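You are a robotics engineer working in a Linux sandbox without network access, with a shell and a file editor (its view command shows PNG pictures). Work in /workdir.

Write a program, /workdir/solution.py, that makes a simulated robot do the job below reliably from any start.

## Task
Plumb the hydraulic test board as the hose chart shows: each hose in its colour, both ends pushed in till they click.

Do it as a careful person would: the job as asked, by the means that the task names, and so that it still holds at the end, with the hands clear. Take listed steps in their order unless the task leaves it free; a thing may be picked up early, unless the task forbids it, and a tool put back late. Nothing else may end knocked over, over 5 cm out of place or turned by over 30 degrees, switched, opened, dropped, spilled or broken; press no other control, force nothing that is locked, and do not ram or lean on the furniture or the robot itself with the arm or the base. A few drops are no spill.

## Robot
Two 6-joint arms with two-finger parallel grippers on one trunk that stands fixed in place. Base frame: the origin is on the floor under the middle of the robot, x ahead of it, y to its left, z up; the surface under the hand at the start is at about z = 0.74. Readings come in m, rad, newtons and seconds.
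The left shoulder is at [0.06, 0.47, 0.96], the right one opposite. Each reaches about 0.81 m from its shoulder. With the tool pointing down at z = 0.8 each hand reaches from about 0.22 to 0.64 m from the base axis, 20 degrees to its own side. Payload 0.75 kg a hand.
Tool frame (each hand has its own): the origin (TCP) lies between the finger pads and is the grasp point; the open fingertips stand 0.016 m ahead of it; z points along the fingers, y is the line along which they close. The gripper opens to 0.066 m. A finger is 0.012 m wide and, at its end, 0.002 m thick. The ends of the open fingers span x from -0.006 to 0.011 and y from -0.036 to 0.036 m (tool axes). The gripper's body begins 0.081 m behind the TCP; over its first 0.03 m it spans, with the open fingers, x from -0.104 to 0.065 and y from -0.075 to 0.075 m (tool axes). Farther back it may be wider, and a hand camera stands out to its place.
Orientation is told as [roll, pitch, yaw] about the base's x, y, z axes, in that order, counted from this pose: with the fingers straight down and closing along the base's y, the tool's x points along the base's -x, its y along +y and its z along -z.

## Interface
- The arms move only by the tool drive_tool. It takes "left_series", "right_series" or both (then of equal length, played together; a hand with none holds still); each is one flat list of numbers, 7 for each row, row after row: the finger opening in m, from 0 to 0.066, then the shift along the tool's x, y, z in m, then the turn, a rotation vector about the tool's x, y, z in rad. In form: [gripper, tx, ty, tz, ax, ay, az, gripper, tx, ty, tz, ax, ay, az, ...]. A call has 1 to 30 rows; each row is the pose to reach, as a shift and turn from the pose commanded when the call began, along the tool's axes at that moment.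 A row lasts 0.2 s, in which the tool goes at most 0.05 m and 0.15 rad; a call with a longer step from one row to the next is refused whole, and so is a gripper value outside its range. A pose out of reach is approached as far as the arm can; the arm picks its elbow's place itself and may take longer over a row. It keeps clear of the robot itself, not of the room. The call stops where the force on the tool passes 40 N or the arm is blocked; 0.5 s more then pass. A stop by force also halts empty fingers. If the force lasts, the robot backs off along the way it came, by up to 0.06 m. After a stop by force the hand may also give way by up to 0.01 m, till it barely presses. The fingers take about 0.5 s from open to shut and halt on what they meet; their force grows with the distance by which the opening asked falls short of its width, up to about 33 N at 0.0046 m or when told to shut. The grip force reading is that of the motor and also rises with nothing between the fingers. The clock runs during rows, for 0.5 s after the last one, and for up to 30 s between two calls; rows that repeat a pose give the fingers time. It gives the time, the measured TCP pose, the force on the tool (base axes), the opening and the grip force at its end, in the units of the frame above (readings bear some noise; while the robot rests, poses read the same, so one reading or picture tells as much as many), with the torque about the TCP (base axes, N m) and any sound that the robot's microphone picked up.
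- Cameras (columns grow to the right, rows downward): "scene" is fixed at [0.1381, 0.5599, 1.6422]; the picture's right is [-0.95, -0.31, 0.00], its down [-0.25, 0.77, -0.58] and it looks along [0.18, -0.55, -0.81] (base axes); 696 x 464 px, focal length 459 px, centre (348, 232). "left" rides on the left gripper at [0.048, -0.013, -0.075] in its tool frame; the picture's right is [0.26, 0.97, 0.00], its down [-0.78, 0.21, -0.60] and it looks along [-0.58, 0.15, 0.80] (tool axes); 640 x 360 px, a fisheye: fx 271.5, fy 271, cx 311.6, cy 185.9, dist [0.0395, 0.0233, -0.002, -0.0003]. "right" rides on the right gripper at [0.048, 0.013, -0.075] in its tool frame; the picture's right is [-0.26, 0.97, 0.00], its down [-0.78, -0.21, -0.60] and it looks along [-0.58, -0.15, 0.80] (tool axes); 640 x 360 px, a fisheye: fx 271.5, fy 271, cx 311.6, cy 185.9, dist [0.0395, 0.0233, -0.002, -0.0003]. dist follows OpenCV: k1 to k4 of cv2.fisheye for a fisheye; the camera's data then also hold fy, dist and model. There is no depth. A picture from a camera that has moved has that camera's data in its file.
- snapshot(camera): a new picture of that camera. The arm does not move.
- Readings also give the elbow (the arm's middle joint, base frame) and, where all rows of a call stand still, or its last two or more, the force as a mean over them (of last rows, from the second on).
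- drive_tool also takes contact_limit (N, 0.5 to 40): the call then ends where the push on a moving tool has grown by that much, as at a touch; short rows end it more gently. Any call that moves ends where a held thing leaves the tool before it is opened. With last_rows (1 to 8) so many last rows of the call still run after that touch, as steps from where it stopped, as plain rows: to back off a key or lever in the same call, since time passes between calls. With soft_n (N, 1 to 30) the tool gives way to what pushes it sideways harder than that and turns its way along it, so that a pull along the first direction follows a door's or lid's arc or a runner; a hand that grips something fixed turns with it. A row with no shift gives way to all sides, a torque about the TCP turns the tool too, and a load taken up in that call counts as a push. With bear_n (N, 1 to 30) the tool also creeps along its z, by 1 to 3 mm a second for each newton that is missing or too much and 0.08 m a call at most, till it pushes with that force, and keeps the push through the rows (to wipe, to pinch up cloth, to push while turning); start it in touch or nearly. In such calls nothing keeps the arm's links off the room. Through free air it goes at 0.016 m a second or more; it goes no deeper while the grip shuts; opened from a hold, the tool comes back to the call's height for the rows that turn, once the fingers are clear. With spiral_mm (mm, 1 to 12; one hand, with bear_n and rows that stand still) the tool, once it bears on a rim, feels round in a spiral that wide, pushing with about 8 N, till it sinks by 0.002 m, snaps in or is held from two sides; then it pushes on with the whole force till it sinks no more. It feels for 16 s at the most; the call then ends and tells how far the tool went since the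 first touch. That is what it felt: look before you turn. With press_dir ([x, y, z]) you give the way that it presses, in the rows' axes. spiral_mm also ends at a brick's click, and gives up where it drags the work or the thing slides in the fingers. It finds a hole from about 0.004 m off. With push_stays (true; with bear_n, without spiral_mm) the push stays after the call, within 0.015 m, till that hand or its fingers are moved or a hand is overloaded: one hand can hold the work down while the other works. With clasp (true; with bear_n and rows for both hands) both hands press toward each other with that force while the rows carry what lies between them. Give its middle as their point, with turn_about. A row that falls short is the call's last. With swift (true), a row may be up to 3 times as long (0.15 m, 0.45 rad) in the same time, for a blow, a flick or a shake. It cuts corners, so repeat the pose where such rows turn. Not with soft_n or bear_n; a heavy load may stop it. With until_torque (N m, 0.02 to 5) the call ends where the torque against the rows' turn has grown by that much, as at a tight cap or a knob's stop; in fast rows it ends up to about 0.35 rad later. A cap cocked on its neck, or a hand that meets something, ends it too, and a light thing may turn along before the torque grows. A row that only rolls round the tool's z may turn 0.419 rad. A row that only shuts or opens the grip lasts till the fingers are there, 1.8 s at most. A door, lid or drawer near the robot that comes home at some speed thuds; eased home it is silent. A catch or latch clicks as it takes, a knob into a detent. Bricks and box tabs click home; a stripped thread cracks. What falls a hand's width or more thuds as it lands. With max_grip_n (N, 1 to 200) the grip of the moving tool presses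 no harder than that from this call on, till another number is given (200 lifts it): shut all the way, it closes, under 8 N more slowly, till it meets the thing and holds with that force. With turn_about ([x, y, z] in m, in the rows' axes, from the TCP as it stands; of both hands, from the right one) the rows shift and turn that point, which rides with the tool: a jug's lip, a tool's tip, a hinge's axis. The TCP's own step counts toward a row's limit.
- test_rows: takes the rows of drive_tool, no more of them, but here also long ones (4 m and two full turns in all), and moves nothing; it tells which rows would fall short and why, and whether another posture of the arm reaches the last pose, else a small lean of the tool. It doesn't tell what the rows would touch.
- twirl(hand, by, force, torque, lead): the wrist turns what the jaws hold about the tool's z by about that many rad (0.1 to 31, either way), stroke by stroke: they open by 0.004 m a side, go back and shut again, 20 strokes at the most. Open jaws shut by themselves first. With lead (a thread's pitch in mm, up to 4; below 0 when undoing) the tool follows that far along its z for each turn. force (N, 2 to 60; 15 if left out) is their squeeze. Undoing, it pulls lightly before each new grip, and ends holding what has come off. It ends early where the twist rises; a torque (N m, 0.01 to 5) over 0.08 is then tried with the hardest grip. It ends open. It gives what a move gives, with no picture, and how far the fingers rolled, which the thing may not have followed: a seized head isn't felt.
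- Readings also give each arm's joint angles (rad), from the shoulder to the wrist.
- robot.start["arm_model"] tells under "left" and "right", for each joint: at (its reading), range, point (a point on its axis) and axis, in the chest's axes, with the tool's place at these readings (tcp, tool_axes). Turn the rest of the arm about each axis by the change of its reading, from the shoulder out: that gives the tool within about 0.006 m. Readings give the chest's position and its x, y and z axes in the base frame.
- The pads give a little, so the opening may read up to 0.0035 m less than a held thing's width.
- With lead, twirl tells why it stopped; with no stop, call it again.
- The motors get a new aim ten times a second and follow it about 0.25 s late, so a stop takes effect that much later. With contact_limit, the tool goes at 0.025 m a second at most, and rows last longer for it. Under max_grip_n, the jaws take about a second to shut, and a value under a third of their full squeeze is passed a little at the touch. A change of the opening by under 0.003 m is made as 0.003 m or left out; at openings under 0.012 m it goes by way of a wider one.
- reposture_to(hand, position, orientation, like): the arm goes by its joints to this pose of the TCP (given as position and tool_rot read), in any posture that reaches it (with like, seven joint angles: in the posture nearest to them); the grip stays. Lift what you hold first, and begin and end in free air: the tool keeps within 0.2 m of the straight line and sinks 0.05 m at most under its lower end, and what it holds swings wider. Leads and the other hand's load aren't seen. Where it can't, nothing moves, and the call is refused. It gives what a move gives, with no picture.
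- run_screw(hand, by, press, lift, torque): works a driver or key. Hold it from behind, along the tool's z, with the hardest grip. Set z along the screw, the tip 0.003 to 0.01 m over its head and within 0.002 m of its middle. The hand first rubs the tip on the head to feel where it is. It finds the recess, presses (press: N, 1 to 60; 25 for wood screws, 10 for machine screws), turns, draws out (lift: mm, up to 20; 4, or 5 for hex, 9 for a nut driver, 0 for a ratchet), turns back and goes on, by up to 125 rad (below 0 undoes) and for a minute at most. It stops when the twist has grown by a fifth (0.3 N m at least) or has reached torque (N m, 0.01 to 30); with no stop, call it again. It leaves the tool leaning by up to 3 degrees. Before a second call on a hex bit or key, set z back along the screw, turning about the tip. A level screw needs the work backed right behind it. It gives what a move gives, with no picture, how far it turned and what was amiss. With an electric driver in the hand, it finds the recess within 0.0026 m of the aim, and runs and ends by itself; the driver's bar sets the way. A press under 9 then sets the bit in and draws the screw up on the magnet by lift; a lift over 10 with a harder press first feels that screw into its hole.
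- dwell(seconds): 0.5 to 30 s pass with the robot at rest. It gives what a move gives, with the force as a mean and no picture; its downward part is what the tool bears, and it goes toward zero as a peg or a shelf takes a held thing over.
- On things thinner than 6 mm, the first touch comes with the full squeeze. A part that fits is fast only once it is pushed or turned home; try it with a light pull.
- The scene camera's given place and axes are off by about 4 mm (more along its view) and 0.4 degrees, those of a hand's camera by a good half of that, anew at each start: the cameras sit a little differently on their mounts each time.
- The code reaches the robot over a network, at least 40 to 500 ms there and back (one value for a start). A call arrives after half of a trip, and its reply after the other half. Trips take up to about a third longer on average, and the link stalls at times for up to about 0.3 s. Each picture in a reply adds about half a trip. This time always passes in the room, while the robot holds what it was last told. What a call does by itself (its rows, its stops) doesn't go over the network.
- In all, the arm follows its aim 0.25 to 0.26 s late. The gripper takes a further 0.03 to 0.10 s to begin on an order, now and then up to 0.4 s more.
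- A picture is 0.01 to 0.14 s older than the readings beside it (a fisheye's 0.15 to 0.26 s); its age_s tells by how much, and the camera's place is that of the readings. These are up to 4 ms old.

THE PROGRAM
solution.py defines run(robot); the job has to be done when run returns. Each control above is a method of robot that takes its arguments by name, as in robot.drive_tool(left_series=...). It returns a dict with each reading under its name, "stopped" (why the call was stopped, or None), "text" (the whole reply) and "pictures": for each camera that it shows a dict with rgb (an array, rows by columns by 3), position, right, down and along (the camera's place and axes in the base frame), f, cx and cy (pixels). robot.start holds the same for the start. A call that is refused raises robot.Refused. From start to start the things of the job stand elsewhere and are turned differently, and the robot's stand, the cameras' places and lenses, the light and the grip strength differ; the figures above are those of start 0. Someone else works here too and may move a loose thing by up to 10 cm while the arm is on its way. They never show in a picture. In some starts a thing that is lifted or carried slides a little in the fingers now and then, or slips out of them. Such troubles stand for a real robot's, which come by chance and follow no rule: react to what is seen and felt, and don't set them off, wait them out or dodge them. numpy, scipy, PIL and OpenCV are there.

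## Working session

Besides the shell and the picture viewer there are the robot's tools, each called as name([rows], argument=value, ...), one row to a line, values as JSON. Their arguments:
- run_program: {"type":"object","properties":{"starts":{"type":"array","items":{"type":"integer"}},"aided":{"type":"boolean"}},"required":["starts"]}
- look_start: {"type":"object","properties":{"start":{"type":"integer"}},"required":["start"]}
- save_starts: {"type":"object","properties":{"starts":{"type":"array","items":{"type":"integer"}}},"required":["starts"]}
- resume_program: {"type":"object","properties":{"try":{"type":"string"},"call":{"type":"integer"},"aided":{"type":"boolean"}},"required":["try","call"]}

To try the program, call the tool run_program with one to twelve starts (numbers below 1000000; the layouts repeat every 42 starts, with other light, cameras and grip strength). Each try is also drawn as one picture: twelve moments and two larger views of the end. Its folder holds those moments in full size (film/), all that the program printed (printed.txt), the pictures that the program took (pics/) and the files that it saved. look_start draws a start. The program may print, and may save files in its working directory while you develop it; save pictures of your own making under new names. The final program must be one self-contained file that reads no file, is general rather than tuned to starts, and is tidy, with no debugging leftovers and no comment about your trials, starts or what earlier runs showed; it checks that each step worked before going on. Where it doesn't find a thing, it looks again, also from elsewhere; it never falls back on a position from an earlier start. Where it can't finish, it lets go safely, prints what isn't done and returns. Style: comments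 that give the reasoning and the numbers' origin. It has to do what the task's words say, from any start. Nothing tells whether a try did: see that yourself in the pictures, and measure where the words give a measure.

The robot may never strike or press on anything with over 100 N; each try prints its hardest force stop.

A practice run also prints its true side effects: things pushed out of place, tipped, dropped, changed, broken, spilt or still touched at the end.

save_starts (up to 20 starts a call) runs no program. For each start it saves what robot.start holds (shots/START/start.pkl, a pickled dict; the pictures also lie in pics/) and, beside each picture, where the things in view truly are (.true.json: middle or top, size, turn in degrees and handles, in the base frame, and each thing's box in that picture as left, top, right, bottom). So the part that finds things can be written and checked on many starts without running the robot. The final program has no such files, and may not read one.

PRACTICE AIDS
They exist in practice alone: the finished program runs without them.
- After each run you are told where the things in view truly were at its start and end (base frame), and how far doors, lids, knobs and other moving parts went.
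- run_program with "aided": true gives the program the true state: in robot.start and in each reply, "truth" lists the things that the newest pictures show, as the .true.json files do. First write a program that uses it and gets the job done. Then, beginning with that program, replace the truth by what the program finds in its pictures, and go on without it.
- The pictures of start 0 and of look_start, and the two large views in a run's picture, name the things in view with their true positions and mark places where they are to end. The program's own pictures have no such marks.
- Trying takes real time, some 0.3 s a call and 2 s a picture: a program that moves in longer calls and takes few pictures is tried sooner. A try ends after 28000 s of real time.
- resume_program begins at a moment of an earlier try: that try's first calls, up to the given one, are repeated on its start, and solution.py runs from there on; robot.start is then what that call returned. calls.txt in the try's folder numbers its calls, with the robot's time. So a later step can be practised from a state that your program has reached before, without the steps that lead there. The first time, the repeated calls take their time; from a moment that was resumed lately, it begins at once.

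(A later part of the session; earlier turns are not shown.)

```bash
cd /workdir; sed -n 1,290p src/70_hand.py
```

```text
# ------------------------------------------------------------------ one hand's skills
# A plug lies level and goes in upright.  Pinched with the fingers at 52 degrees to it, the hand
# clears the table at the pick by its one camera, and the board at the port by the other.

FIRM_ANGLE, FIRM_BACK = 52 * DEG, 0.0235    # the grip for plugging: angle, distance from the tip
# At a port near the board's edge the hand may lie flatter, so it may stand steeper at the pick.
FIRM_ANGLES = [(FIRM_ANGLE, 0), (57 * DEG, 1), (63 * DEG, 2), (70 * DEG, 3)]
PINCH = np.array([0.0, 0, 0.0137])          # where a plug's axis crosses the pads, tool frame
STRADDLE, NARROW = 0.024, 0.017             # openings that leave 6 and 2.5 mm on each side of a plug
BACK_OFF = 0.03                             # takes the open fingers well off a plug
WINDOW = np.array([0.024, 0, 0.016])        # the camera sees freely past this point by the fingertips
GOOD_SCORE, FAIR_SCORE = 0.58, 0.52         # fits that count as a plug, and as worth a closer look
LYING_Z = 0.0061                            # height of a plug's axis when it lies on a flat of its collar
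COLOURS = sorted({colour for colour, _, _ in CHART})
TETHERED = (0, 0.92)                        # heights for a plug whose other end is in a port
SUNK = 0.0013                               # taps on a rim agree to 0.7 mm; the bore takes 2 mm and more
# Where to try for the bore, along and across the fingers (mm).  Its funnel is good for 2 mm, and
# the plug's place in the fingers is least sure along the camera's line of sight.
SEARCH = [(0, 0), (2.3, 0), (-2.3, 0), (0, -2.3), (0, 2.3), (4.6, 0), (-4.6, 0),
          (2.6, 2.4), (-2.6, -2.4), (2.6, -2.4), (-2.6, 2.4), (6.9, 0), (-6.9, 0)]


def frames(z, x):
    """Right-handed axes with this z, and x as near the given one as can be."""
    z, x = np.broadcast_arrays(unit(z), np.asarray(x, float))
    x = unit(x - dot(x, z)[..., None] * z)
    return np.stack([x, np.cross(z, x), z], -1)


def dipping(direction, dip):
    return np.cos(dip)[..., None] * heading(direction) + np.sin(dip)[..., None] * DOWN


def level(v):
    return unit(v * np.array([1, 1, 0]) + [1e-9, 0, 0])


def grasp_poses(plug, back, angle, roll, flip, deeper):
    """Tool poses that pinch a plug `back` from its tip.  `angle` lies between fingers and plug,
    `roll` tips the hand sideways from overhead, and `flip` puts the camera on the hose's side."""
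    rolled = frames(plug.axis, UP + [1e-3, 0, 0]) @ about(2, roll)
    axes = rolled @ about(1, -angle) @ about(2, np.pi * flip)
    return plug.tip - back[:, None] * plug.axis - deeper[:, None] * rolled[..., 0] - axes @ PINCH, axes


def holding(held, tips, axes, toward):
    """Tool poses that put the held plug's tip at `tips`, pointing along `axes`, with the fingers
    pointing as near `toward` as that leaves them."""
    tool = frames(axes, toward) @ frames(held.axis, np.array([0, 0, 1.0])).T
    return tips - tool @ held.tip, tool


def downward(axes, roll):
    """The way down across each axis, turned about it by `roll`."""
    return (frames(axes, DOWN) @ about(2, roll))[..., 0]


def options(*choices):
    """All combinations of (value, cost) choices: one array of values for each, and the summed cost."""
    table = np.array(list(itertools.product(*choices)), float)
    return (*table[:, :, 0].T, table[:, :, 1].sum(1))


def both_ways(*choices):
    return [(sign * degrees * DEG, cost) for degrees, cost in choices for sign in ((1, -1) if degrees else (1,))]


def clearance(points, others):
    """Level distance from each point to the nearest of the others."""
    return np.min(norm((points[..., None, :] - others)[..., :2]), -1, initial=1.0)


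def hose_shows(view, points):
    pixels = view.project(points)
    return np.max([view.read(view.colour(c), pixels) for c in COLOURS], 0) * view.read(view.free, pixels) > 0.5


class Hand:
    def __init__(self, arm, room):
        self.arm, self.room, self.board = arm, room, room.board
        self.held, self.colour = None, None     # the plug in the fingers, in the tool frame
        self.firm = False                       # whether that is the grip for plugging
        self.hoses = self.lumps = np.zeros((0, 3))      # what lies on this hand's side of the table

    def spot(self, x, outward, z=TABLE_Z):
        """A point of the board frame, with y counted toward this hand's side."""
        return self.board.to_base(np.stack(np.broadcast_arrays(x, outward * self.arm.outward, z), -1))

    def go_home(self):
        if np.abs(self.arm.q - self.arm.home).max() > 0.05:
            self.room.travel(self.arm, self.arm.home, self.held)

    def shift(self, by, pace=0.012, **more):
        position, axes = self.arm.pose
        return self.arm.move(self.arm.posture(position + by, axes), pace=pace, **more)

    def shifted(self, posture, by):
        _, _, position, axes = chain(self.arm.shoulder, posture)
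        return nearest_posture(self.arm.shoulder, position + by, axes, posture)

    def carried(self):
        """The held plug in the base frame."""
        position, axes = self.arm.pose
        return Plug(position + axes @ self.held.tip, axes @ self.held.axis, 1, self.held.roll)

    # -------------------------------------------------------------- finding

    def face(self, target, sight, distance, like=None, along=None):
        """Turn the camera on `target` along about this line of sight, if there is room for that.
        The gap between the fingers can be laid `along` a direction from the target."""
        spin, tip, tilt, far, cost = options(
            [(a, 0 if along is None else 3 * abs(a)) for a in np.arange(-6, 6) * 30 * DEG],
            both_ways((0, 0), (20, 0.6), (40, 1.5)), both_ways((0, 0), (20, 0.6), (40, 1.5)),
            [(distance, 0), (distance + 0.06, 0.7)])
        camera = self.arm.mount[0]
        ray = unit(WINDOW - camera)
        axes = (frames(sight, [1, 0, 0] if along is None else -along) @ about(0, tip) @ about(1, tilt)
                @ about(2, spin) @ frames(ray, [1, 0, 0]).T)
        positions = target - dot(axes, (camera + far[:, None] * ray)[:, None])
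        _, posture = self.room.best(self.arm, positions, axes, cost, like)
        return posture is not None and self.room.travel(self.arm, posture, opening=OPEN, rest=SETTLE)

    def view(self, *where):
        """A picture from there, or None.  Plugs that are home are masked in it, with 2 mm to
        spare, so that none is taken for a loose one."""
        if not self.face(*where):
            return None
        view = self.arm.look()
        circle = heading(np.arange(8) * np.pi / 4)
        hull = np.concatenate([r * circle + z * UP for r, z in ((0.009, 0), (0.009, 0.023), (0.005, 0.03))])
        for port in map(self.board.port, self.room.seated):
            if (port - view.position) @ view.axes[:, 2] > 0.02:
                view.hide(port + hull)
        return view

    def empty_ports(self):
        """The ports whose rings show, which a plug's collar would cover.  Hoses hide some of
        them, so the hand looks from its own side and from the front."""
        empty = set()
        for direction in (-self.arm.outward * np.pi / 2, 0):
            if self.face(self.spot(0.07, 0.06, PORT_Z), dipping(direction, 60 * DEG), 0.3):
                indices, _ = measure_rings(self.arm.look(), self.board.to_base(PORT_POINTS), 0.002)
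                log('  rings at', [PORT_NAMES[k] for k in indices])  # dev
                empty |= {PORT_NAMES[k] for k in indices}
        return empty

    def survey(self):
        """Look over this side of the table and note where hoses and their thicker plugs lie."""
        view = self.view(self.spot(-0.015, 0.28), DOWN, 0.29, self.arm.home, heading(self.board.place[2]))
        if view:
            grid = self.spot(*np.meshgrid(np.arange(-0.09, 0.3, 0.002), np.arange(0.18, 0.38, 0.002)), TABLE_Z + 0.004)
            shows = hose_shows(view, grid)
            self.hoses = grid[shows][::2]
            self.lumps = grid[cv2.erode(shows.astype(np.uint8), np.ones((4, 4), np.uint8), borderValue=0) > 0]
        return view

    def sunk(self, tips, axes):
        """Penalty for plugs that would reach into the board or the table."""
        points = np.stack([tips, tips - NIPPLE_END * axes, tips - BODY_END * axes])
        depth = np.array([[0.001], [0.004], [0.004]]) - (points[..., 2] - self.room.ground(points))
        return 0.3 * ramp(depth.max(0), 0, 0.01)

    def lying(self, tips, axes):
        """Penalty for plugs that don't lie flat on the table."""
        return ((tips[:, 2] - TABLE_Z - LYING_Z) / 0.025) ** 2 + (axes[:, 2] / 0.6) ** 2

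    def loose(self, points):
        """Which points are over the table and apart from every plug that is home."""
        seated = np.reshape([self.board.port(name) for name in self.room.seated], (-1, 3))
        x, y, _ = self.board.from_base(points).T
        return (np.abs(y) < 0.5) & (x > -0.15) & (x < 0.4) & ((clearance(points, seated) > 0.014) | (points[:, 2] < 0.77))

    def plugs_in(self, views, colour, allowed=None, flat=False):
        def passes(points):
            return self.loose(points) & (allowed(points) if allowed else True)

        levels, dips = ([0.746], [0]) if flat else ([0.746, 0.758, 0.772, 0.786, 0.8], [0, 0.45, 0.9])
        plugs = find_plugs(views, colour, levels, dips, passes, self.lying if flat else self.sunk)
        return [p for p in plugs if passes(p.middle[None])[0]]

    def close_look(self, colour, plug, like):
        """Two near pictures from either side of the plug, and its pose from both."""
        along = level(plug.axis)
        sight = unit(DOWN + 0.15 * along)
        views = [self.view(plug.middle, turn(side * 0.33 * along) @ sight, 0.14, like) for side in (-1, 1)]
        views = [v for v in views if v]
        if not views:
            return None, []
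        near = refine_plug(views, colour, plug, 0.004, 0.15, self.sunk, rounds=16)
        if near.score < GOOD_SCORE + 0.08:
            near = max([near, *self.plugs_in(views, colour, lambda p: norm(p - plug.middle) < 0.04)],
                       key=lambda p: p.score)
        log('  close look', show(near), tell(self.arm, colour, near))  # dev
        return (near if near.score > GOOD_SCORE else None), views

    def crowded(self, views, plug, opening):
        """Whether another hose runs alongside where the fingers would sweep it up with the plug."""
        if plug.at(FIRM_BACK)[2] > TABLE_Z + 0.012 or self.room.ground(plug.middle) > TABLE_Z:
            return False
        back, aside = np.meshgrid(np.linspace(0.016, 0.034, 7), np.linspace(0.0082, opening / 2 + 0.0015, 5))
        across = np.cross(UP, level(plug.axis))
        for side in (-across, across):
            points = (plug.at(back[..., None]) + aside[..., None] * side) * [1, 1, 0] + (TABLE_Z + 0.003) * UP
            view = max(views, key=lambda v: (v.position - plug.middle) @ side)
            if hose_shows(view, points).any(0).mean() > 0.5:
                return True
        return False

    # -------------------------------------------------------------- picking

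    def grasp_for(self, plug, angles, views=()):
        """The best grasp as (posture, opening, whether it serves for plugging, its values), or None.
        One for plugging, at one of these `angles`, comes first; any other only serves to move it."""
        firm = bool(angles)
        rolls = both_ways((0, 0), (15, 0.3), (30, 0.6), (45, 1.2), (60, 1.8))
        choices = [[(FIRM_BACK, 0)], angles, rolls, [(0, 0)]] if firm else [
            [(FIRM_BACK, 0), (0.03, 0.4), (0.042, 1.5), (0.055, 2.5)],
            [(a * DEG, cost) for a, cost in ((52, 0), (70, 0), (90, 0), (110, 0.1), (128, 0.3), (35, 0.5))],
            rolls, [(0, 0), (1, 0.1)]]
        *values, cost = options(*choices, [(0.004, 0), (0.002, 0.2), (0, 0.4)])
        # The fingertips may just touch what the plug lies on, even if it seems to lie a little low.
        body = plug.at(FIRM_BACK)
        low = min(0, body[2] - self.room.ground(body) - LYING_Z) - 0.001
        ways = [(opening, low) for opening in (STRADDLE, NARROW) if not (views and self.crowded(views, plug, opening))]
        if len(ways) < 2: log('  crowded', len(ways))  # dev
        if not firm:
            # Fingertips that stay 3 mm up pass over a hose, and still get the plug's widest line.
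            ways += [(STRADDLE, low + 0.004), (STRADDLE, low)]
        for opening, room in ways:
            index, posture = self.room.best(self.arm, *grasp_poses(plug, *values), cost,
                                            opening=opening, finger_room=room)
            if posture is not None:
                return posture, opening, firm, [v[index:index + 1] for v in values]
        return self.grasp_for(plug, (), views) if firm else None

    def pick(self, colour, plug, angles):
        """Take hold of a plug that was seen about there."""
        grasp = self.grasp_for(plug, angles)
        plug, views = self.close_look(colour, plug, grasp[0] if grasp else None)
        trailing, self.room.trailing = self.room.trailing, None     # the fingers go round this hose
        try:
            grasp = plug and self.grasp_for(plug, angles, views)
            return bool(grasp) and self.take(colour, plug, views, *grasp)
        finally:
            self.room.trailing = None if self.held else trailing

    def take(self, colour, plug, views, posture, opening, firm, values):
        arm = self.arm
        fingers = chain(arm.shoulder, posture)[3][:, 1]
        above = unit(UP - fingers[2] * fingers)             # the fingers straddle the plug all this way
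        if not self.room.travel(arm, self.shifted(posture, 0.025 * above), opening=opening, rest=SETTLE):
            return False
        views.append(arm.look())
        plug = refine_plug(views, colour, plug, 0.0012, 0.04, self.sunk)
        now = plug_scores(views[-1:], colour, plug.tip[None], plug.axis[None], plug.roll, 0.001)[0]
        log('  above', show(plug), 'now %.2f' % now, 'firm' if firm else 'LOOSE', (np.ravel(values) * [1000, 57.3, 57.3, 1, 1000]).round(), opening, posture.round(2))  # dev
        if now < 0.45:                                      # it is no longer where it was
            return False
        position, axes = (v[0] for v in grasp_poses(plug, *values))
        arm.move(arm.posture(position, axes), pace=0.006, rest=SETTLE)
        miss = position - arm.pose[0]
        if norm(miss[:2]) > 0.002 or not -0.004 < miss[2] < 0.002:
            arm.move(arm.posture(position + 0.012 * above, axes), pace=0.012, rest=0, learn=False)
            arm.move(arm.posture(position + miss * [0.7, 0.7, 0.4], axes), pace=0.005, rest=SETTLE, learn=False)
        views.append(arm.look())
        plug = refine_plug(views, colour, plug, 0.001, 0.03, self.sunk)
        position, axes = views[-1].tool
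        arm.grip(0)
        # The pads draw the plug onto their middle plane.
        self.held = Plug((plug.tip - position) @ axes * [1, 0, 1], plug.axis @ axes * [1, 0, 1], roll=plug.roll)
        self.colour, self.firm = colour, firm and self.holds_firmly()
        log('  picked', show(plug), tell(arm, colour, plug), 'miss', (miss * 1000).round(1), inhand(self.held), 'y %.1f' % ((plug.at(0.023) - position) @ axes[:, 1] * 1000), 'w', arm.width)  # dev
        if not 0.001 < arm.width < 0.0135:                  # nothing, or a hose along with the plug
            self.let_go(above)
            return False
        self.lumps = self.lumps[norm(self.lumps - plug.middle) > 0.025]
        self.shift(0.03 * above, rest=0)
        return self.still_held()

    def holds_firmly(self):
        """Whether the pads are well over the plug's body, which reads 0.0105 across its flats."""
        back, deeper, _ = (self.held.tip - PINCH) @ frames(self.held.axis, [1, 0, 0])[:, [2, 0, 1]]
        return self.arm.width > 0.0095 and 0.017 < back < 0.0305 and deeper > -0.0032

    def still_held(self):
        if self.arm.width < 0.001:
            if self.held: log('LOST')  # dev
            self.held = None
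```

```bash
cd /workdir; sed -n 290,560p src/70_hand.py; cat dev/mk.sh dev/go.py dev/cfg.txt dev/lib.py dev/brief.sh
```

```text
            self.held = None
        return self.held is not None

    def let_go(self, away):
        self.arm.grip(STRADDLE)
        self.held = None
        self.shift(BACK_OFF * away, rest=0)

    # -------------------------------------------------------------- carrying and laying down

    def dangle(self, over, pointing, heights=(0, 1.1)):
        """Lift the held end till the other hangs just above `over`.  That end hangs 0.2 m lower,
        and from 0.13 m behind a level plug to 0.06 m behind an upright one."""
        swing, dip, roll, short, cost = options(
            both_ways((0, 0), (20, 0.3), (40, 0.8), (70, 2)), [(d * DEG, cost) for d, cost in ((0, 2), (20, 0), (45, 0), (65, 0))],
            both_ways((0, 0), (25, 0.3), (50, 0.8)), [(0, 0), (0.04, 1.5), (0.08, 3), (0.14, 5)])
        direction = azimuth(pointing) + swing
        axes = dipping(direction, dip)
        tips = over + heading(direction) * (0.13 - 0.045 * dip + short)[:, None] + 0.215 * UP
        _, posture = self.room.best(self.arm, *holding(self.held, tips, axes, downward(axes, roll)), cost,
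                                    opening=STRADDLE)
        if posture is None: log('NO DANGLE')  # dev
        if posture is not None:
            self.room.travel(self.arm, posture, self.held, heights, pace=0.025, rest=2)
            log('  dangle', show(self.carried()), posture.round(2))  # dev
        return self.still_held()

    def place_for(self, middles, directions, cost):
        """The posture that lays the held plug down at the best of these places, and that plug."""
        which, roll, extra = options(list(enumerate(cost)), both_ways((0, 0), (15, 0.3), (30, 0.8), (45, 1.5)))
        axes, middles = heading(directions[which.astype(int)]), middles[which.astype(int)]
        tips = middles * [1, 1, 0] + np.outer(self.room.ground(middles) + LYING_Z, UP) + axes * PLUG_LENGTH / 2
        positions, tools = holding(self.held, tips, axes, downward(axes, roll))
        for lift in (0.001, 0.004, 0.008, 0.016):
            index, posture = self.room.best(self.arm, positions + lift * UP, tools, extra,
                                            opening=STRADDLE, finger_room=0)
            if posture is not None:
                return posture, Plug(tips[index], axes[index], 1)
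        return None, None

    def lay(self, middles, directions, cost, tethered=False, heights=(0, 1.1)):
        """Lay the held plug down, the hose in line behind it.  Gives the plug as it should lie."""
        posture, plug = self.place_for(middles, directions, cost)
        if posture is None:
            log('NO PLACE')  # dev
            return None
        if not tethered:
            tail = plug.middle - 0.3 * plug.axis            # a little too far, so that it is drawn straight
            if not self.dangle(tail * [1, 1, 0] + self.room.ground(tail) * UP, plug.axis, heights):
                return None
        if not self.room.travel(self.arm, self.shifted(posture, 0.03 * UP), self.held, TETHERED, pace=0.025, rest=0):
            return None
        self.arm.move(posture, pace=0.008)
        if not self.still_held():
            return None
        self.let_go(UP)
        log('  laid', show(plug), posture.round(2))  # dev
        self.lumps = np.r_[self.lumps, plug.at(np.linspace(0.01, 0.03, 3)[:, None])]
        return plug

    def park(self, heights=(0, 1.1)):
        """Lay a free hose on this side like the others: plug toward the robot, in a clear place,
        as far out as the table allows, where loose ends won't land on it."""
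        x, y, swing, cost = options([(x, 8 * x) for x in np.arange(-0.03, 0.09, 0.02)],
                                    [(y, 12 * (0.36 - y)) for y in np.arange(0.22, 0.365, 0.02)], [(0, 0)])
        middles, direction = self.spot(x, y), self.board.place[2] + np.pi + swing
        lane = middles[:, None] - heading(direction)[:, None] * np.arange(0.03, 0.16, 0.015)[:, None]
        cost += (4 * ramp(clearance(middles, self.hoses), 0.028, 0.01) + 4 * ramp(clearance(middles, self.lumps), 0.045, 0.02)
                 + 1.5 * ramp(clearance(lane, self.lumps).min(1), 0.025, 0.01))
        return self.lay(middles, direction, cost, heights=heights)

    def landings(self, name, reach):
        """Places, directions and costs for the loose end of a hose that is in this port.  Hoses on
        the table run across it, which does no harm; other plugs and the board's blocks do."""
        directions = self.board.place[2] + self.arm.outward * np.arange(60, 110, 4) * DEG
        middles = self.board.port(name) * [1, 1, 0] + reach * heading(directions) + (TABLE_Z + LYING_Z) * UP
        local = self.board.from_base(middles)
        return middles, directions, (
            3 * ramp(clearance(middles, self.lumps), 0.045, 0.015) + 8 * np.abs(local[:, 0] - 0.02)
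            + 2 * ramp(block_distance(local, BOARD_BLOCKS[2:]), 0.04, 0) + 3 * ramp(local[:, 0], -0.02, -0.06))

    def landing(self, name):
        """The best place for the end that a hose's own arch puts down 0.17 m from this port."""
        middles, _, cost = self.landings(name, 0.17)
        return middles[cost.argmin()]

    def put_aside(self, anchor):
        """Lay the held plug where it can be taken afresh; `anchor` is the port of its other end."""
        if not self.still_held():
            return None
        plug = self.lay(*self.landings(anchor, 0.21), tethered=True) if anchor else self.park()
        self.set_down()
        return plug

    def set_down(self):
        """If a plug is still held, lower it to whatever is under it, as far as there is room, and let go."""
        if not self.still_held():
            return
        path = [self.shifted(self.arm.q, drop * DOWN) for drop in np.arange(0, 0.3, 0.005)]
        fingers, body, _ = self.room.gaps(self.arm, np.nan_to_num(path), STRADDLE, self.held)
        clear = np.cumprod(np.isfinite(path).all(1) & (np.minimum(fingers, body) > 0.004))
        if clear.sum() > 1:
            self.arm.move(path[clear.sum() - 1], pace=0.02)
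        self.let_go(UP)

    # -------------------------------------------------------------- plugging

    def firm_angles(self, name):
        """The angles between fingers and plug that leave the hand room at this port, even if the
        grip comes out 2 degrees steeper and 1.5 mm nearer the tip."""
        def fits(angle):
            axis = about(1, angle + 2 * DEG) @ UP
            held = Plug(PINCH + (FIRM_BACK - 0.0015) * axis, axis)
            return self.port_posture(name, held, self.board.port(name)) is not None

        return FIRM_ANGLES[:1] + [(angle, cost) for angle, cost in FIRM_ANGLES[1:] if fits(angle)]

    def port_posture(self, name, held, other_end):
        """The posture with the held plug home in this port.  The hand leans over its own side,
        and the hose, which runs to `other_end`, should pass beside the hand's broad rail."""
        arm, port = self.arm, self.board.port(name)
        directions = -arm.outward * np.arange(0, 135, 5) * DEG
        positions, axes = holding(held, port + SEAT_DEPTH * DOWN, DOWN, heading(directions))
        # With the wrist stretched, small steps of the tool take large ones of its joints.
        stretched = ramp(np.nan_to_num(inverse(arm.shoulder, positions, axes)[:, 0, 4]), 0.4, 0.15)
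        over_hand = ramp(np.arccos(-heading(directions) @ level(other_end - port)), 80 * DEG, 35 * DEG)
        like = inverse(arm.shoulder, self.spot(0, 0.1, 0.8), leaning(-arm.outward * 45 * DEG, FIRM_ANGLE))[0]
        _, backed_off = self.room.rate(arm, positions - BACK_OFF * axes[..., 2], axes, STRADDLE, 0.001)
        cost = 3 * stretched + 2 * over_hand + np.where(np.isfinite(backed_off).any(1), 0, 5)
        return self.room.best(arm, positions, axes, cost, like, opening=STRADDLE, finger_room=0.001)[1]

    def check_hold(self, view):
        """Follow a plug that has slid in the fingers.  Tells if it can still be pushed."""
        slides = np.linspace(-0.012, 0.012, 49)
        tips = self.held.tip + slides[:, None] * self.held.axis
        position, tool = view.tool
        scores = plug_scores([view], self.colour, position + tips @ tool.T,
                             np.tile(tool @ self.held.axis, (len(tips), 1)), 0.26, 0.0008)
        k = int(scores.argmax())
        log('  hold: slide %.1f score %.2f w %.4f' % (slides[k] * 1000, scores[k], self.arm.width), tell(self.arm, self.colour, self.carried()))  # dev
        if abs(slides[k]) > 0.001:
            self.held = Plug(tips[k], self.held.axis)
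        return self.holds_firmly()

    def port_in(self, view, name):
        """Where the port is by the rings near it in this picture, trusting the calibration to 1 mm."""
        ports, port = self.board.to_base(PORT_POINTS), self.board.port(name)
        ports = ports[norm(ports - port) < 0.09]
        indices, pixels = measure_rings(view, ports, 0.006)

        def residuals(x):
            return np.r_[(view.project(ports[indices] + x) - pixels).ravel(), x / 0.001]

        shift = robust_fit(residuals, np.zeros(3), rounds=2, scale=3)
        log('  rings', len(indices), (shift * 1000).round(1))  # dev
        return port + shift

    def upright(self, tip, toward, like):
        """The posture that holds the plug upright with its tip at this point."""
        return nearest_posture(self.arm.shoulder, *holding(self.held, tip, DOWN, toward), like)

    def give(self):
        """How far each joint yields to a newton that pushes the held plug's tip up."""
        lever = self.arm.pose[1] @ self.held.tip
        return jacobian(self.arm.shoulder, self.arm.q).T @ np.r_[DOWN, np.cross(lever, DOWN)] / STIFFNESS

    def tap(self, point, toward):
        """Feel for the bore at this point.  A hand that veers on the rim under load tips the plug
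        in the fingers.  So the tip comes down with hardly any force, and then the shoulder alone
        presses, with 10 N, while the joints beyond are aimed at the middle of their friction."""
        arm = self.arm
        lifted = self.carried().tip * [1, 1, 0] + (point[2] + 0.008) * UP
        tips = [lifted] * int(lifted[2] > self.carried().tip[2]) + [
            point + h * UP for h in (0.012, 0.012, 0.007, 0.003, 0, -0.002, -0.002)]
        aims = arm.aims([self.upright(tip, toward, arm.q) for tip in tips])
        eased = aims[-1] - arm.friction * arm.way * [0, 0, 1, 1, 1, 1]
        arm.send(np.r_[aims, [eased + self.give() * [0, load, *[0.8 * load] * 4] for load in (3, 6, 10, 10)]])
        return self.carried().tip

    def push(self, rows, toward):
        """Move the tip through rows of (point, newtons that it may meet).  Each joint is sent ahead
        by what it will yield under that load, or the hand would veer off and tip the plug over."""
        arm = self.arm
        path = [self.upright(point, toward, arm.q) for point, _ in rows]
        arm.send(arm.aims(path) + np.outer([load for _, load in rows], self.give()))

    def push_home(self, port, toward):
        """From the mouth of the bore.  A plug that is askew jams, so then the hand rocks it."""
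        tip, snaps = self.carried().tip, self.arm.sounds.count("snap")
        home = np.r_[tip[:2], port[2] - SEAT_DEPTH]
        self.push([(tip + share * (home - tip), load) for share, load in ((0.3, 12), (0.7, 17), (1, 22), (1, 22))], toward)
        self.note('push', port, toward)  # dev
        for way in (toward, np.cross(UP, toward)):
            if self.arm.sounds.count("snap") == snaps:
                self.push([(home + mm / 1000 * way, 22) for mm in (-1.5, -3, -3, -1.5, 0, 1.5, 3, 3, 1.5, 0)], toward)
                self.note('rock', port, toward)  # dev

    def note(self, tag, port, toward):  # dev
        d = (self.carried().tip - port) * 1000; log('  %-6s tip %.1f %.1f %.1f' % (tag, d @ toward, d @ np.cross(UP, toward), d[2]), self.arm.force)  # dev

    def plug_in(self, name, other_end, heights):
        """Put the held plug into a port.  True once it has clicked and the fingers are off it."""
        arm = self.arm
        posture = self.port_posture(name, self.held, other_end)
        if posture is None:
            log('NO PORT POSTURE')  # dev
            return False
        toward = level(chain(arm.shoulder, posture)[3][:, 2])
        log('  port', name, 'az %.0f' % (azimuth(toward) / DEG), posture.round(2))  # dev
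        port, snaps = self.board.port(name), arm.sounds.count("snap")
        over = self.upright(port + 0.045 * UP, toward, posture)
        if not self.room.travel(arm, over, self.held, heights, pace=0.025, rest=0):
            return False
        for _ in range(3):
            arm.move(self.upright(port + 0.02 * UP, toward, posture), pace=0.012, rest=SETTLE)
            view = arm.look()
            if not (self.still_held() and self.check_hold(view)):
                break
            port = self.port_in(view, name)
            rim = self.find_bore(port, toward)
            if rim and arm.sounds.count("snap") == snaps:
                self.push_home(np.r_[port[:2], rim], toward)
            if arm.sounds.count("snap") > snaps:
                arm.relax()
                self.room.seated[name] = self.colour
                self.let_go(-arm.pose[1][:, 2])
                return True
            self.shift(0.015 * UP, pace=0.005, rest=0, learn=False)
            if not rim:
                break
        return False

    def find_bore(self, port, toward):
        """Tap round the port till the tip sinks in, and give the rim's level as felt, or None.
        The first tap is meant for the rim: the tip's height is known to 1 mm only, and it sinks
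        by no more than 2 to 4 mm before it meets the catch.  Each tap lands about 1 mm off its
        aim, so it is the landings that count as tried."""
        across = np.cross(UP, toward)
        points = port + np.array(SEARCH) / 1000 @ [toward, across]
        # The first tap tends to land wide of the shoulder, so it is aimed at that side of the rim.
        aim = port + np.copysign(0.0048, across @ (port - self.arm.shoulder)) * across
        landings, lead = np.zeros((0, 3)), np.zeros(3)
        for _ in range(15):
            tip = self.tap(aim + lead, toward)
            self.note('tap', port, toward)  # dev
            landings = np.r_[landings, [tip]]
            rim = landings[:, 2].max()
            if tip[2] < rim - SUNK:
                return rim
            untried = points[clearance(points, landings[landings[:, 2] > rim - SUNK]) > 0.0013]
            if not len(untried) or abs(rim - port[2]) > 0.005:
                break
            lead += (aim - tip) * [0.3, 0.3, 0]
            aim = np.r_[untried[0, :2], rim]
        return None
#!/bin/bash
# mk.sh : library + driver + harness -> solution.py
cd /workdir; (cat src/[1-8]*.py dev/go.py; echo "CFG = $(cat dev/cfg.txt)"; cat dev/harness.py) > solution.py; python3 -m py_compile solution.py


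_final_run = run
def run(robot):
    cfg = CFG
    k = os.getcwd().split('start')[-1]; k = int(k) if k.isdigit() else -1
    LIMIT[0] = cfg.get('limit', 1e9); DROPS[:] = cfg.get('drops', {}).get(k, [])
    if k in cfg:
        job = restore(robot, *cfg[k]); LIMIT[0] = robot.start.get('t', 0) + cfg.get('limit', 1e9)
        if not hasattr(job, 'resting'): job.resting = []
        exec(cfg.get('do', 'job.plumb_all(); job.finish()'))
    elif k in cfg.get('do', {}):
        job = Job(robot); job.calibrate(); checkpoint(job); exec(cfg['do'][k])
    else:
        _final_run(robot)
    log('END')
DROPS = []
{'limit':2200}
import glob,pickle,time,os,sys
from PIL import Image
exec(''.join(open(f).read() for f in sorted(glob.glob('/workdir/src/[1-8]*.py'))))
from mont import mont
np.set_printoptions(precision=4,suppress=True,linewidth=200)
def load(run):
    d=glob.glob(f'/workdir/runs/{run}*')[0]; L=pickle.load(open(d+'/log.pkl','rb')); by={}
    for f in sorted(glob.glob(d+'/pics/*.png')):
        im=np.array(Image.open(f).convert('RGB')); by[int(im.astype(np.int64).sum())]=im
    for n,kw,rep in L:
        if isinstance(rep,dict):
            for p in rep['pictures'].values(): p['rgb']=by.get(p['rgb'])
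    return L
class Stub: pass
def all_views(run,state,start=None):
    L=load(run); r=Stub(); r.start=start or L[0][2]; arms=[Arm(r,'left'),Arm(r,'right')]
    for a,e in zip(arms,state['e']): a.errors=e
    out=[]
    for k,(n,kw,rep) in enumerate(L):
        if not isinstance(rep,dict): continue
        for a in arms:
            if 'left_position' in rep: a.note(rep)
        for a in arms:
            if a.side in rep['pictures'] and rep['pictures'][a.side]['rgb'] is not None:
                v=a.view_of(rep['pictures'][a.side]); v.call=k; v.poses={x.side:x.pose for x in arms}; v.truth=rep.get('truth'); out.append(v)
    return out
def rect(v,origin,ex,ey,xr,yr,step,grid=0.02,gamma=0.5):
    xs=np.arange(*xr,step); ys=np.arange(*yr,step)[::-1]
    P=origin+xs[None,:,None]*ex+ys[:,None,None]*ey
    im=cv2.remap(v.rgb,v.project(P).astype(np.float32),None,cv2.INTER_CUBIC); im=(255*(im/255.)**gamma).astype(np.uint8).copy()
    for g in np.arange(np.ceil(xr[0]/grid),xr[1]/grid):
        c=int(round((g*grid-xr[0])/step)); im[::3,min(c,im.shape[1]-1)]=(255,0,0); cv2.putText(im,'%d'%round(g*grid*1000),(c,10),0,0.35,(0,0,255))
    for g in np.arange(np.ceil(yr[0]/grid),yr[1]/grid):
        c=int(round((ys[0]-g*grid)/step)); im[min(max(c,0),len(im)-1),::3]=(255,0,0); cv2.putText(im,'%d'%round(g*grid*1000),(0,c),0,0.35,(0,0,255))
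    return im
class _U(pickle.Unpickler):
    def persistent_load(s,k): return Stub() if k=='robot' else globals()[k]
exec('def upgrade'+open('/workdir/dev/harness.py').read().split('def upgrade')[1])
def cks(run): return sorted(int(f.split('ck_')[1][:-4]) for f in glob.glob(f'/workdir/runs/{run}*/ck_*'))
def ck(run,call=None): return upgrade(_U(open(glob.glob(f'/workdir/runs/{run}*/ck_{call or cks(run)[0]}.pkl')[0],'rb')).load())
def views(run):
    job=ck(run); V=all_views(run,{'e':[h.arm.errors for h in job.hands]})
    for v in V: v.gains=job.hands[v.arm.side=='right'].arm.gains
    return job,{v.call:v for v in V}
def log(*a): pass
def show(p): return 'mid %s az %.1f dip %.1f s %.2f'%(p.middle.round(4),azimuth(p.axis)/DEG,-np.arcsin(p.axis[2])/DEG,p.score)
def overlay(v,plug,scale=7,half=48):
    c=v.project(plug.middle).astype(int); x0,y0=c-half
    M=np.array([[scale,0,-x0*scale+scale/2],[0,scale,-y0*scale+scale/2]],float)
    im=cv2.warpAffine(v.rgb,M,(2*half*scale,2*half*scale),flags=cv2.INTER_CUBIC); im=(255*(im/255.)**0.7).astype(np.uint8)
    F=frames(plug.axis,UP+[1e-3,0,0])
    for s,r in ((0,0.0003),(0.002,NIPPLE_R),(NIPPLE_END,COLLAR_R),(COLLAR_END,COLLAR_R),(COLLAR_END,BODY_R),(BODY_END,BODY_R),(PLUG_LENGTH,0.003)):
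        for a in np.arange(6)*60*DEG+30*DEG+plug.roll:
            p=v.project(plug.at(s)+r*(np.cos(a)*F[:,0]+np.sin(a)*F[:,1]))@M[:,:2].T+M[:,2]; cv2.circle(im,tuple(p.astype(int)),2,(0,255,255) if np.cos(a)>-0.1 else (255,0,255),-1)
    return im
#!/bin/bash
# brief.sh run : one line per step
python3 - "$1" <<'P'
import sys,re,glob
d=glob.glob('/workdir/runs/%s*'%sys.argv[1])[0]; line=''
for l in open(d+'/log.txt'):
    l=l.rstrip(); m=re.match(r'(\d+) (\d+)s\s+(.*)',l)
    if not m: print(l[:200]); continue
    c,t,r=m.groups(); w=r.split()
    if r.startswith('=='): print(line); line='%s %ss %s:'%(c,t,r[3:].replace('anchor ','@').replace('@None',''))
    elif w[0]=='tap': line+=' t(%s,%s,%s)'%tuple(w[2:5])
    elif w[0] in('push','rock'): line+=' %s(%s)'%(w[0],w[4])
    elif w[0]=='HEARD': line+=' '+' '.join(w[1:]).upper()
    elif w[0]=='STOPPED': line+=' STOP@'+c
    elif w[0]=='picked': m=re.search(r'dip (\S+) s (\S+).*theta (\S+) back (\S+) n (\S+) y \S+ w (\S+)',r); line+=' pick[dip%s s%s th%s b%s n%s w%.1f]'%(*m.groups()[:5],float(m.group(6))*1000)
    elif w[0]=='hold:': line+=' slide'+w[2] if abs(float(w[2]))>1 else ''
    elif w[0]=='above': line+=' LOOSE' if 'LOOSE' in r and 'plug' in line else ''; line+=' MOVED' if float(re.search(r'now (\S+)',r).group(1))<0.45 else ''
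    elif w[0]=='close': line+=' cl?' if float(re.search(r' s (\S+)',r).group(1))<=0.58 else ''
    elif w[0]=='loose': line+=' ?'
    elif w[0]=='lookout': line+=' L'
    elif w[0]=='port': line+=' az'+r.split(' az ')[1].split()[0]
    elif w[0]=='laid': line+=' laid'
    elif w[0] in('ck','rings','near','landing','dangle'): pass
    else: line+=' <%s %s>'%(c,r[:110])
print(line)
P
```

```bash
cd /workdir; cat dev/harness.py; cat dev/j5.py dev/j4.py dev/t4.py dev/k10.py dev/pics.py; ls runs | tail -12; ls shots 2>/dev/null
```

```text
# ---- development harness (not part of the final program)
import pickle, time, traceback, os
np.set_printoptions(precision=4, suppress=True, linewidth=200)
_inner_run = run
class Rec:
    def __init__(s, robot, past=()):
        s.r = robot; s.Refused = robot.Refused; s.log = [('start', {}, s.slim(robot.start))]; s.start = robot.start
    def slim(s, rep):
        rep = dict(rep); rep['pictures'] = {k: {**p, 'rgb': int(np.asarray(p['rgb'], np.int64).sum())} for k, p in rep.get('pictures', {}).items()}
        return rep
    def __getattr__(s, name):
        def call(**kw):
            try: rep = getattr(s.r, name)(**kw)
            except s.Refused as e:
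                s.log.append((name, kw, str(e))); raise
            s.log.append((name, kw, s.slim(rep)))
            if 't' in rep: NOW[0] = rep['t']
            NOW[1] += 1
            return rep
        return call
class Limit(BaseException): pass
LIMIT = [1e9]
NOW = [0, 0]; LOG = []
def log(*a):
    LOG.append('%d %.0fs ' % (NOW[1] + BASE[0], NOW[0]) + ' '.join(('%.4f' % x if isinstance(x, float) else str(x)) for x in a))
    with open('log.txt', 'a') as f: f.write(LOG[-1] + '\n')
def said(rep):
    return ' | '.join(l for l in rep['text'].split('\n') if not l.startswith(('left_', 'right_', 'chest', 't:')))
def run(robot):
    r = Rec(robot); t0 = time.time(); c0 = time.process_time()
    try: _inner_run(r)
    except Limit: log('LIMIT')
    except Exception: print(traceback.format_exc()[-1500:]); log(traceback.format_exc())
    finally:
        log('real %.0f cpu %.0f' % (time.time() - t0, time.process_time() - c0))
        pickle.dump(r.log, open('log.pkl', 'wb'))
class _P(pickle.Pickler):
    def persistent_id(s, o):
        if isinstance(o, type) and globals().get(o.__name__) is o and o.__module__ == __name__: return o.__name__
        if type(o).__name__ in ('Rec', 'Stub', 'Replay'): return 'robot'
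def checkpoint(obj, name=None):
    with open(name or 'ck_%d.pkl' % (NOW[1] + BASE[0]), 'wb') as f: _P(f).dump(obj)
    log('  ck')
    if NOW[0] > LIMIT[0]: raise Limit()
BASE = [0]
def restore(robot, run, call):
    import glob
    class U(pickle.Unpickler):
        def persistent_load(s, k): return robot if k == 'robot' else globals()[k]
    BASE[0] = call; open('base.txt', 'w').write(str(call))
    return upgrade(U(open(glob.glob('/workdir/runs/%s*/ck_%d.pkl' % (run, call))[0], 'rb')).load())
def show(p): return 'mid %s az %.0f dip %.0f s %.2f' % (p.middle.round(4), azimuth(p.axis) / DEG, -np.arcsin(p.axis[2]) / DEG, p.score)
def inhand(h):
    n = np.array([h.axis[2], 0, -h.axis[0]]); d = h.tip - PINCH
    return 'theta %.1f back %.1f n %.1f' % (np.arctan2(h.axis[0], h.axis[2]) / DEG, d @ h.axis * 1000, d @ n * 1000)
def truths(arm, colour):
    for n, kw, rep in arm.robot.log[::-1]:
        if isinstance(rep, dict) and rep.get('pictures'): return [t for t in rep.get('truth', []) if t['name'] == colour + ' hose end']
    return []
def tell(arm, colour, plug):
    ts = truths(arm, colour)
    if not ts: return ''
    t = min(ts, key=lambda t: norm(np.array(t['centre']) - plug.middle))
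    return '[true %s dip %d]' % (((np.array(t['centre']) - plug.middle) * 1000).round(1), 90 - t['tilt'])
def upgrade(job):
    for h in job.hands:
        a = h.arm
        if 'shoulder' in a.__dict__: a.nominal = a.__dict__.pop('shoulder'); a.errors = np.r_[a.errors, 0, 0, 0]
    if not hasattr(job, 'resting'): job.resting = []
    return job
import sys; sys.path.insert(0,'/workdir/dev')
from lib import *
job=ck('030_start1',29)
for place in ([0.29,-0.09,0],[0.29,0.07,0],[0.35,0,0],[0.41,-0.09,0],[0.41,0.07,0]):
    job.board.place=np.array(place); job.room.seated={}; print(place)
    for h in job.hands:
        out=[]
        for c,a,b in ROWS[h.arm.side]:
            for name,other in ((a,h.landing(a)),(b,job.board.port(a))):
                qs=[]
                for th,bk,n in ((52,24.5,1),(54,22,4),(51,23,-2)):
                    ax=about(1,th*DEG)@UP; held=Plug(PINCH+bk/1000*ax+n/1000*np.array([ax[2],0,-ax[0]]),ax)
                    qs.append(h.port_posture(name,held,other))
                q=qs[0]
                out.append('%s:%s%s/%.0f'%(name[:7],'NONE' if q is None else '%.0f'%(azimuth(chain(h.arm.shoulder,q)[3][:,2])/DEG),'!'*sum(x is None for x in qs),h.firm_angles(name)[-1][0]/DEG))
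                job.room.seated[name]=c
        print('  ',' '.join(out))
import sys; sys.path.insert(0,'/workdir/dev')
from lib import *
run,c,side=sys.argv[1],int(sys.argv[2]),sys.argv[3]
L=pickle.load(open('runs/%s/log.pkl'%run,'rb')); job=ck(run,c); a=job.hands[side=='right'].arm; room=job.room
for k in map(int,sys.argv[4:]):
    rep=L[k][2]; a.note(rep); p,R=a.pose
    print(k,'tcp board',job.board.from_base(p),'w',a.width,'F',rep[side+'_ft_force'],'T',rep[side+'_torque'],'q',a.q.round(2))
    for name,P in zip(('fingers','body'),hand_points(a.width)):
        W=p+P@R.T; d=room.distance(W); i=d.argsort()[:2]; print('  ',name,d[i],P[i].round(3).tolist(),job.board.from_base(W[i]).round(3).tolist())
import pickle,sys,numpy as np
np.set_printoptions(precision=4,suppress=True,linewidth=200)
L=pickle.load(open(sys.argv[1]+'/log.pkl','rb'))
for k in range(int(sys.argv[2]),int(sys.argv[3])):
    n,kw,rep=L[k]
    if n=='drive_tool':
        s=[x for x in kw if x.endswith('series')][0]; side=s.split('_')[0]; r=np.reshape(kw[s],(-1,7))
        print(k,side,len(r),r[-1].round(4),rep[side+'_position'],rep[side+'_ft_force'],rep[side+'_gripper_width'],rep[side+'_grip_force'],rep['stopped'],[l for l in rep['text'].split('\n') if 'heard' in l])
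    else: print(k,n,rep if isinstance(rep,str) else '')
from lib import *
job=ck('034_start10',29); V={v.call:v for v in all_views('034_start10',{'e':[h.arm.errors for h in job.hands]})}
ims=[]
for call,col,mid in ((116,'yellow',[0.3288,-0.2675,0.7453]),(183,'white',[0.2737,-0.2677,0.7465]),(34,'blue',[0.3841,-0.2347,0.7449]),(63,'white',[0.2994,-0.0257,0.785]),(147,'yellow',[0.3055,0.0461,0.79])):
    v=V[call]; v.gains=job.hands[v.arm.side=='right'].arm.gains; c=v.project(np.array(mid)).astype(int); h=26 if call not in(63,147) else 52
    cut=lambda im:cv2.resize(cv2.getRectSubPix(im,(2*h,2*h),(float(c[0]),float(c[1]))),(312,312),interpolation=cv2.INTER_NEAREST)
    g=lambda m:np.repeat((255*cut(m)).astype(np.uint8)[...,None],3,2)
    ims+=[cut(v.rgb),g(v.colour(col)),g(v.colour('brass')),g(v.colour('steel'))]
mont(ims,'/workdir/v/a.png',4,1)
# pics.py run out cols scale call call ... : pictures of these calls (numbers as in log.txt)
import sys; sys.path.insert(0,'/workdir/dev')
from lib import *
L=load(sys.argv[1]); d=glob.glob(f'/workdir/runs/{sys.argv[1]}*')[0]
base=int(open(d+'/log.txt').readline().split()[0]) if L[0][2].get('t',0)>0.5 else 0
if os.path.exists(d+'/base.txt'): base=int(open(d+'/base.txt').read())
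ims=[]
for a in sys.argv[5:]:
    ks=range(int(a.split('-')[0]),int(a.split('-')[-1])+1)
    for k in ks:
        n,kw,rep=L[k-base]
        if isinstance(rep,dict):
            for s,p in rep['pictures'].items():
                if p['rgb'] is not None: ims.append(cv2.putText(p['rgb'].copy(),'%d %s'%(k,s),(2,16),0,0.6,(255,255,0),2))
mont(ims,sys.argv[2],int(sys.argv[3]),float(sys.argv[4]))
029_start0
029_start4
030_start1
030_start2
030_start3
031_start3
032_start1
032_start2
033_start6
033_start7
034_start10
034_start17
0
1
10
11
12
13
14
15
16
17
18
19
2
3
4
5
6
7
8
9
```

```bash
cd /workdir; bash dev/mk.sh; time python3 dev/j5.py; bash dev/brief.sh 034_start17 | cut -c1-420
```

```text
[0.29, -0.09, 0]
   3:-90/70 stick b:-95/70 2:-90/57 boom ro:-80/70 1:-90/57 boom ba:-95/57 T:-90/70 tank:-80/70 P:-100/70 pump:-85/70
   4:90/70 stick r:85/70 5:90/70 bucket :65/70 6:90/70 bucket :85/70
[0.29, 0.07, 0]
   3:-90/70 stick b:-100/70 2:-90/57 boom ro:-75/70 1:-90/57 boom ba:-95/57 T:-90/70 tank:-80/70 P:-90/70 pump:-85/70
   4:90/70 stick r:85/70 5:90/70 bucket :70/70 6:100/70 bucket :85/70
[0.35, 0, 0]
   3:-20/70 stick b:-95/70 2:-25/63 boom ro:-75/70 1:-15/63 boom ba:-95/57 T:-15/70 tank:-75/70 P:-15/70 pump:-85/70
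   4:15/70 stick r:85/70 5:15/70 bucket :65/70 6:15/70 bucket :85/70
[0.41, -0.09, 0]
   3:-20/70 stick b:-60!/57 2:-25/70 boom ro:-65/70 1:-20/70 boom ba:-90/57 T:-15/70 tank:-75/70 P:-15/70 pump:-80/70
   4:15/70 stick r:85/70 5:15/70 bucket :60/70 6:15/70 bucket :85/70
[0.41, 0.07, 0]
   3:-20/70 stick b:-95/70 2:-25/70 boom ro:-75/70 1:-15/70 boom ba:-95/57 T:-15/70 tank:-75/70 P:-15/70 pump:-85/70
   4:15/70 stick r:75/70 5:15/70 bucket :65/70 6:15/70 bucket :80/70
 <14 left [-0.  -0.4  0.5 -1.6 -1.2  3.   2.  -1.7 -4.8  0.1 -0.1  0. ] [ 0.3972 -0.04   -0.0091] [0.929 1.005 1.07> <28 right [ 0.9  0.3 -0.2 -2.7 -1.  -4.   1.9  0.4 -4.2  0.  -0.1 -0. ] [ 0.4025 -0.0365  0.0016] [0.93  0.989 1.0> <29 [0.11 0.12 0.24 0.09 0.22 0.12 0.21 0.15 0.18 0.18 0.13 0.17 0.17]>
35 91s passes [('white', 'left'), ('blue', 'right'), ('yellow', 'right')]:
35 91s give white left: pick[dip3 s0.84 th89.7 b23.5 n2.4 w12.2] laid
53 127s receive white right: pick[dip5 s0.60 th-90.8 b23.5 n-4.0 w12.2] laid
75 194s give blue right: pick[dip1 s0.70 th89.7 b22.5 n3.3 w12.2] laid
93 232s receive blue left: pick[dip9 s0.69 th-89.0 b21.1 n-2.8 w12.2] laid
113 284s give yellow right: pick[dip0 s0.78 th89.7 b23.9 n3.6 w12.2] laid
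132 330s receive yellow left: pick[dip6 s0.75 th-90.5 b21.2 n-2.6 w12.2] laid
159 394s passes []:
159 394s plug green 3 : pick[dip-0 s0.81 th52.4 b22.4 n0.6 w12.2] az-20 t(1.0,-5.2,-0.1) t(1.7,-0.0,-2.3) SNAP push(-10.0)
183 438s plug green stick base @3: ? pick[dip36 s0.71 th51.7 b25.4 n1.7 w11.8] az-90 t(1.2,5.5,0.9) t(0.7,0.1,-3.2) SNAP push(-10.0)
205 488s plug yellow 2 : pick[dip-0 s0.79 th57.1 b24.9 n-0.5 w12.2] az-25 t(1.6,-6.1,0.6) t(1.0,0.1,-2.3) SNAP push(-9.7)
228 537s plug yellow boom rod @2: ? pick[dip32 s0.72 th52.5 b23.9 n3.8 w11.5] az-75 t(1.3,5.6,0.4) t(0.4,0.5,-3.8) SNAP push(-10.6)
250 587s plug yellow 1 : pick[dip-1 s0.77 th52.4 b24.2 n0.3 w12.2] az-20 t(1.3,-5.6,0.3) t(0.7,-0.3,-3.5) SNAP push(-9.8)
272 636s plug yellow boom base @1: ? LOOSE pick[dip-1 s0.77 th89.1 b24.1 n3.1 w11.8] laid
288 671s plug yellow boom base @1: LOOSE pick[dip0 s0.76 th88.6 b23.8 n2.8 w12.2] laid
303 703s plug yellow boom base @1: LOOSE pick[dip-1 s0.77 th89.3 b24.2 n3.5 w10.6] laid
317 732s plug yellow boom base @1: LOOSE pick[dip0 s0.78 th88.5 b22.9 n3.4 w11.5] laid
332 765s plug yellow boom base @1: LOOSE pick[dip1 s0.78 th89.3 b24.4 n3.5 w11.8] laid
347 797s plug yellow boom base @1: LOOSE pick[dip1 s0.78 th88.8 b22.8 n3.2 w11.8] laid
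362 829s plug yellow boom base @1: LOOSE pick[dip1 s0.78 th89.6 b24.0 n2.8 w11.8] laid
377 862s plug yellow boom base @1: ? LOOSE pick[dip0 s0.77 th88.7 b23.6 n3.5 w11.8] laid
393 896s plug yellow boom base @1: LOOSE pick[dip1 s0.79 th88.6 b23.0 n3.6 w11.8] laid
408 929s plug yellow boom base @1: pick[dip0 s0.60 th56.8 b24.3 n0.1 w12.2] az-95 slide4.0 t(1.2,7.3,0.1) t(-0.1,0.4,-3.9) SNAP push(-10.7)
429 977s plug blue T : pick[dip15 s0.70 th53.0 b25.2 n4.3 w12.2] az-15 t(1.2,-5.9,-0.6) t(1.5,-0.5,-4.3) SNAP push(-9.9)
452 1024s plug blue tank @T: ? pick[dip-2 s0.75 th63.7 b24.9 n0.0 w12.2] az-75 t(1.7,6.1,-0.2) t(0.7,0.3,-4.2) SNAP push(-10.9)
474 1075s plug red P : pick[dip0 s0.82 th52.1 b23.1 n1.2 w12.2] az-15 t(2.6,-6.3,0.1) t(1.4,0.4,-3.5) SNAP push(-9.5)
496 1124s plug red pump @P: ? pick[dip-1 s0.81 th63.5 b25.6 n1.6 w12.2] az-80 t(0.8,4.0,-0.0) t(0.8,-0.0,-4.1) SNAP push(-10.5)
519 1181s plug green 4 : pick[dip-0 s0.76 th51.9 b24.5 n-0.2 w12.2] az15 t(2.2,5.9,0.2) t(1.3,-0.6,-3.6) SNAP push(-9.9)
541 1227s plug green stick rod @4: ? <549 crowded 1> pick[dip9 s0.75 th52.0 b22.9 n2.6 w11.8] az85 t(0.5,-6.2,-0.0) t(-0.1,-0.7,-3.9) SNAP push(-10.0)
564 1282s plug white 5 : pick[dip1 s0.84 th52.3 b24.3 n-0.1 w12.2] az15 t(1.1,5.9,0.7) t(1.0,-0.8,-3.1) SNAP push(-9.8)
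586 1328s plug white bucket base @5: ? pick[dip3 s0.84 th57.3 b23.8 n2.9 w12.2] az65 t(0.6,-6.8,0.5) t(0.1,-0.5,-2.0) SNAP push(-9.7)
608 1382s plug white 6 : pick[dip0 s0.84 th52.1 b23.9 n-1.0 w12.2] az15 t(2.6,5.9,-0.8) t(1.2,-0.5,-3.4) SNAP push(-9.7)
630 1436s plug white bucket rod @6: ? pick[dip13 s0.77 th52.7 b24.1 n4.5 w12.2] az85 t(0.8,-7.8,0.6) t(-0.6,-1.0,-3.1) SNAP push(-9.7)
653 1488s inspect left:
658 1500s inspect right: <663 END> <663 real 3293 cpu 53>
real	0m5.542s
user	0m5.626s
sys	0m0.108s
```

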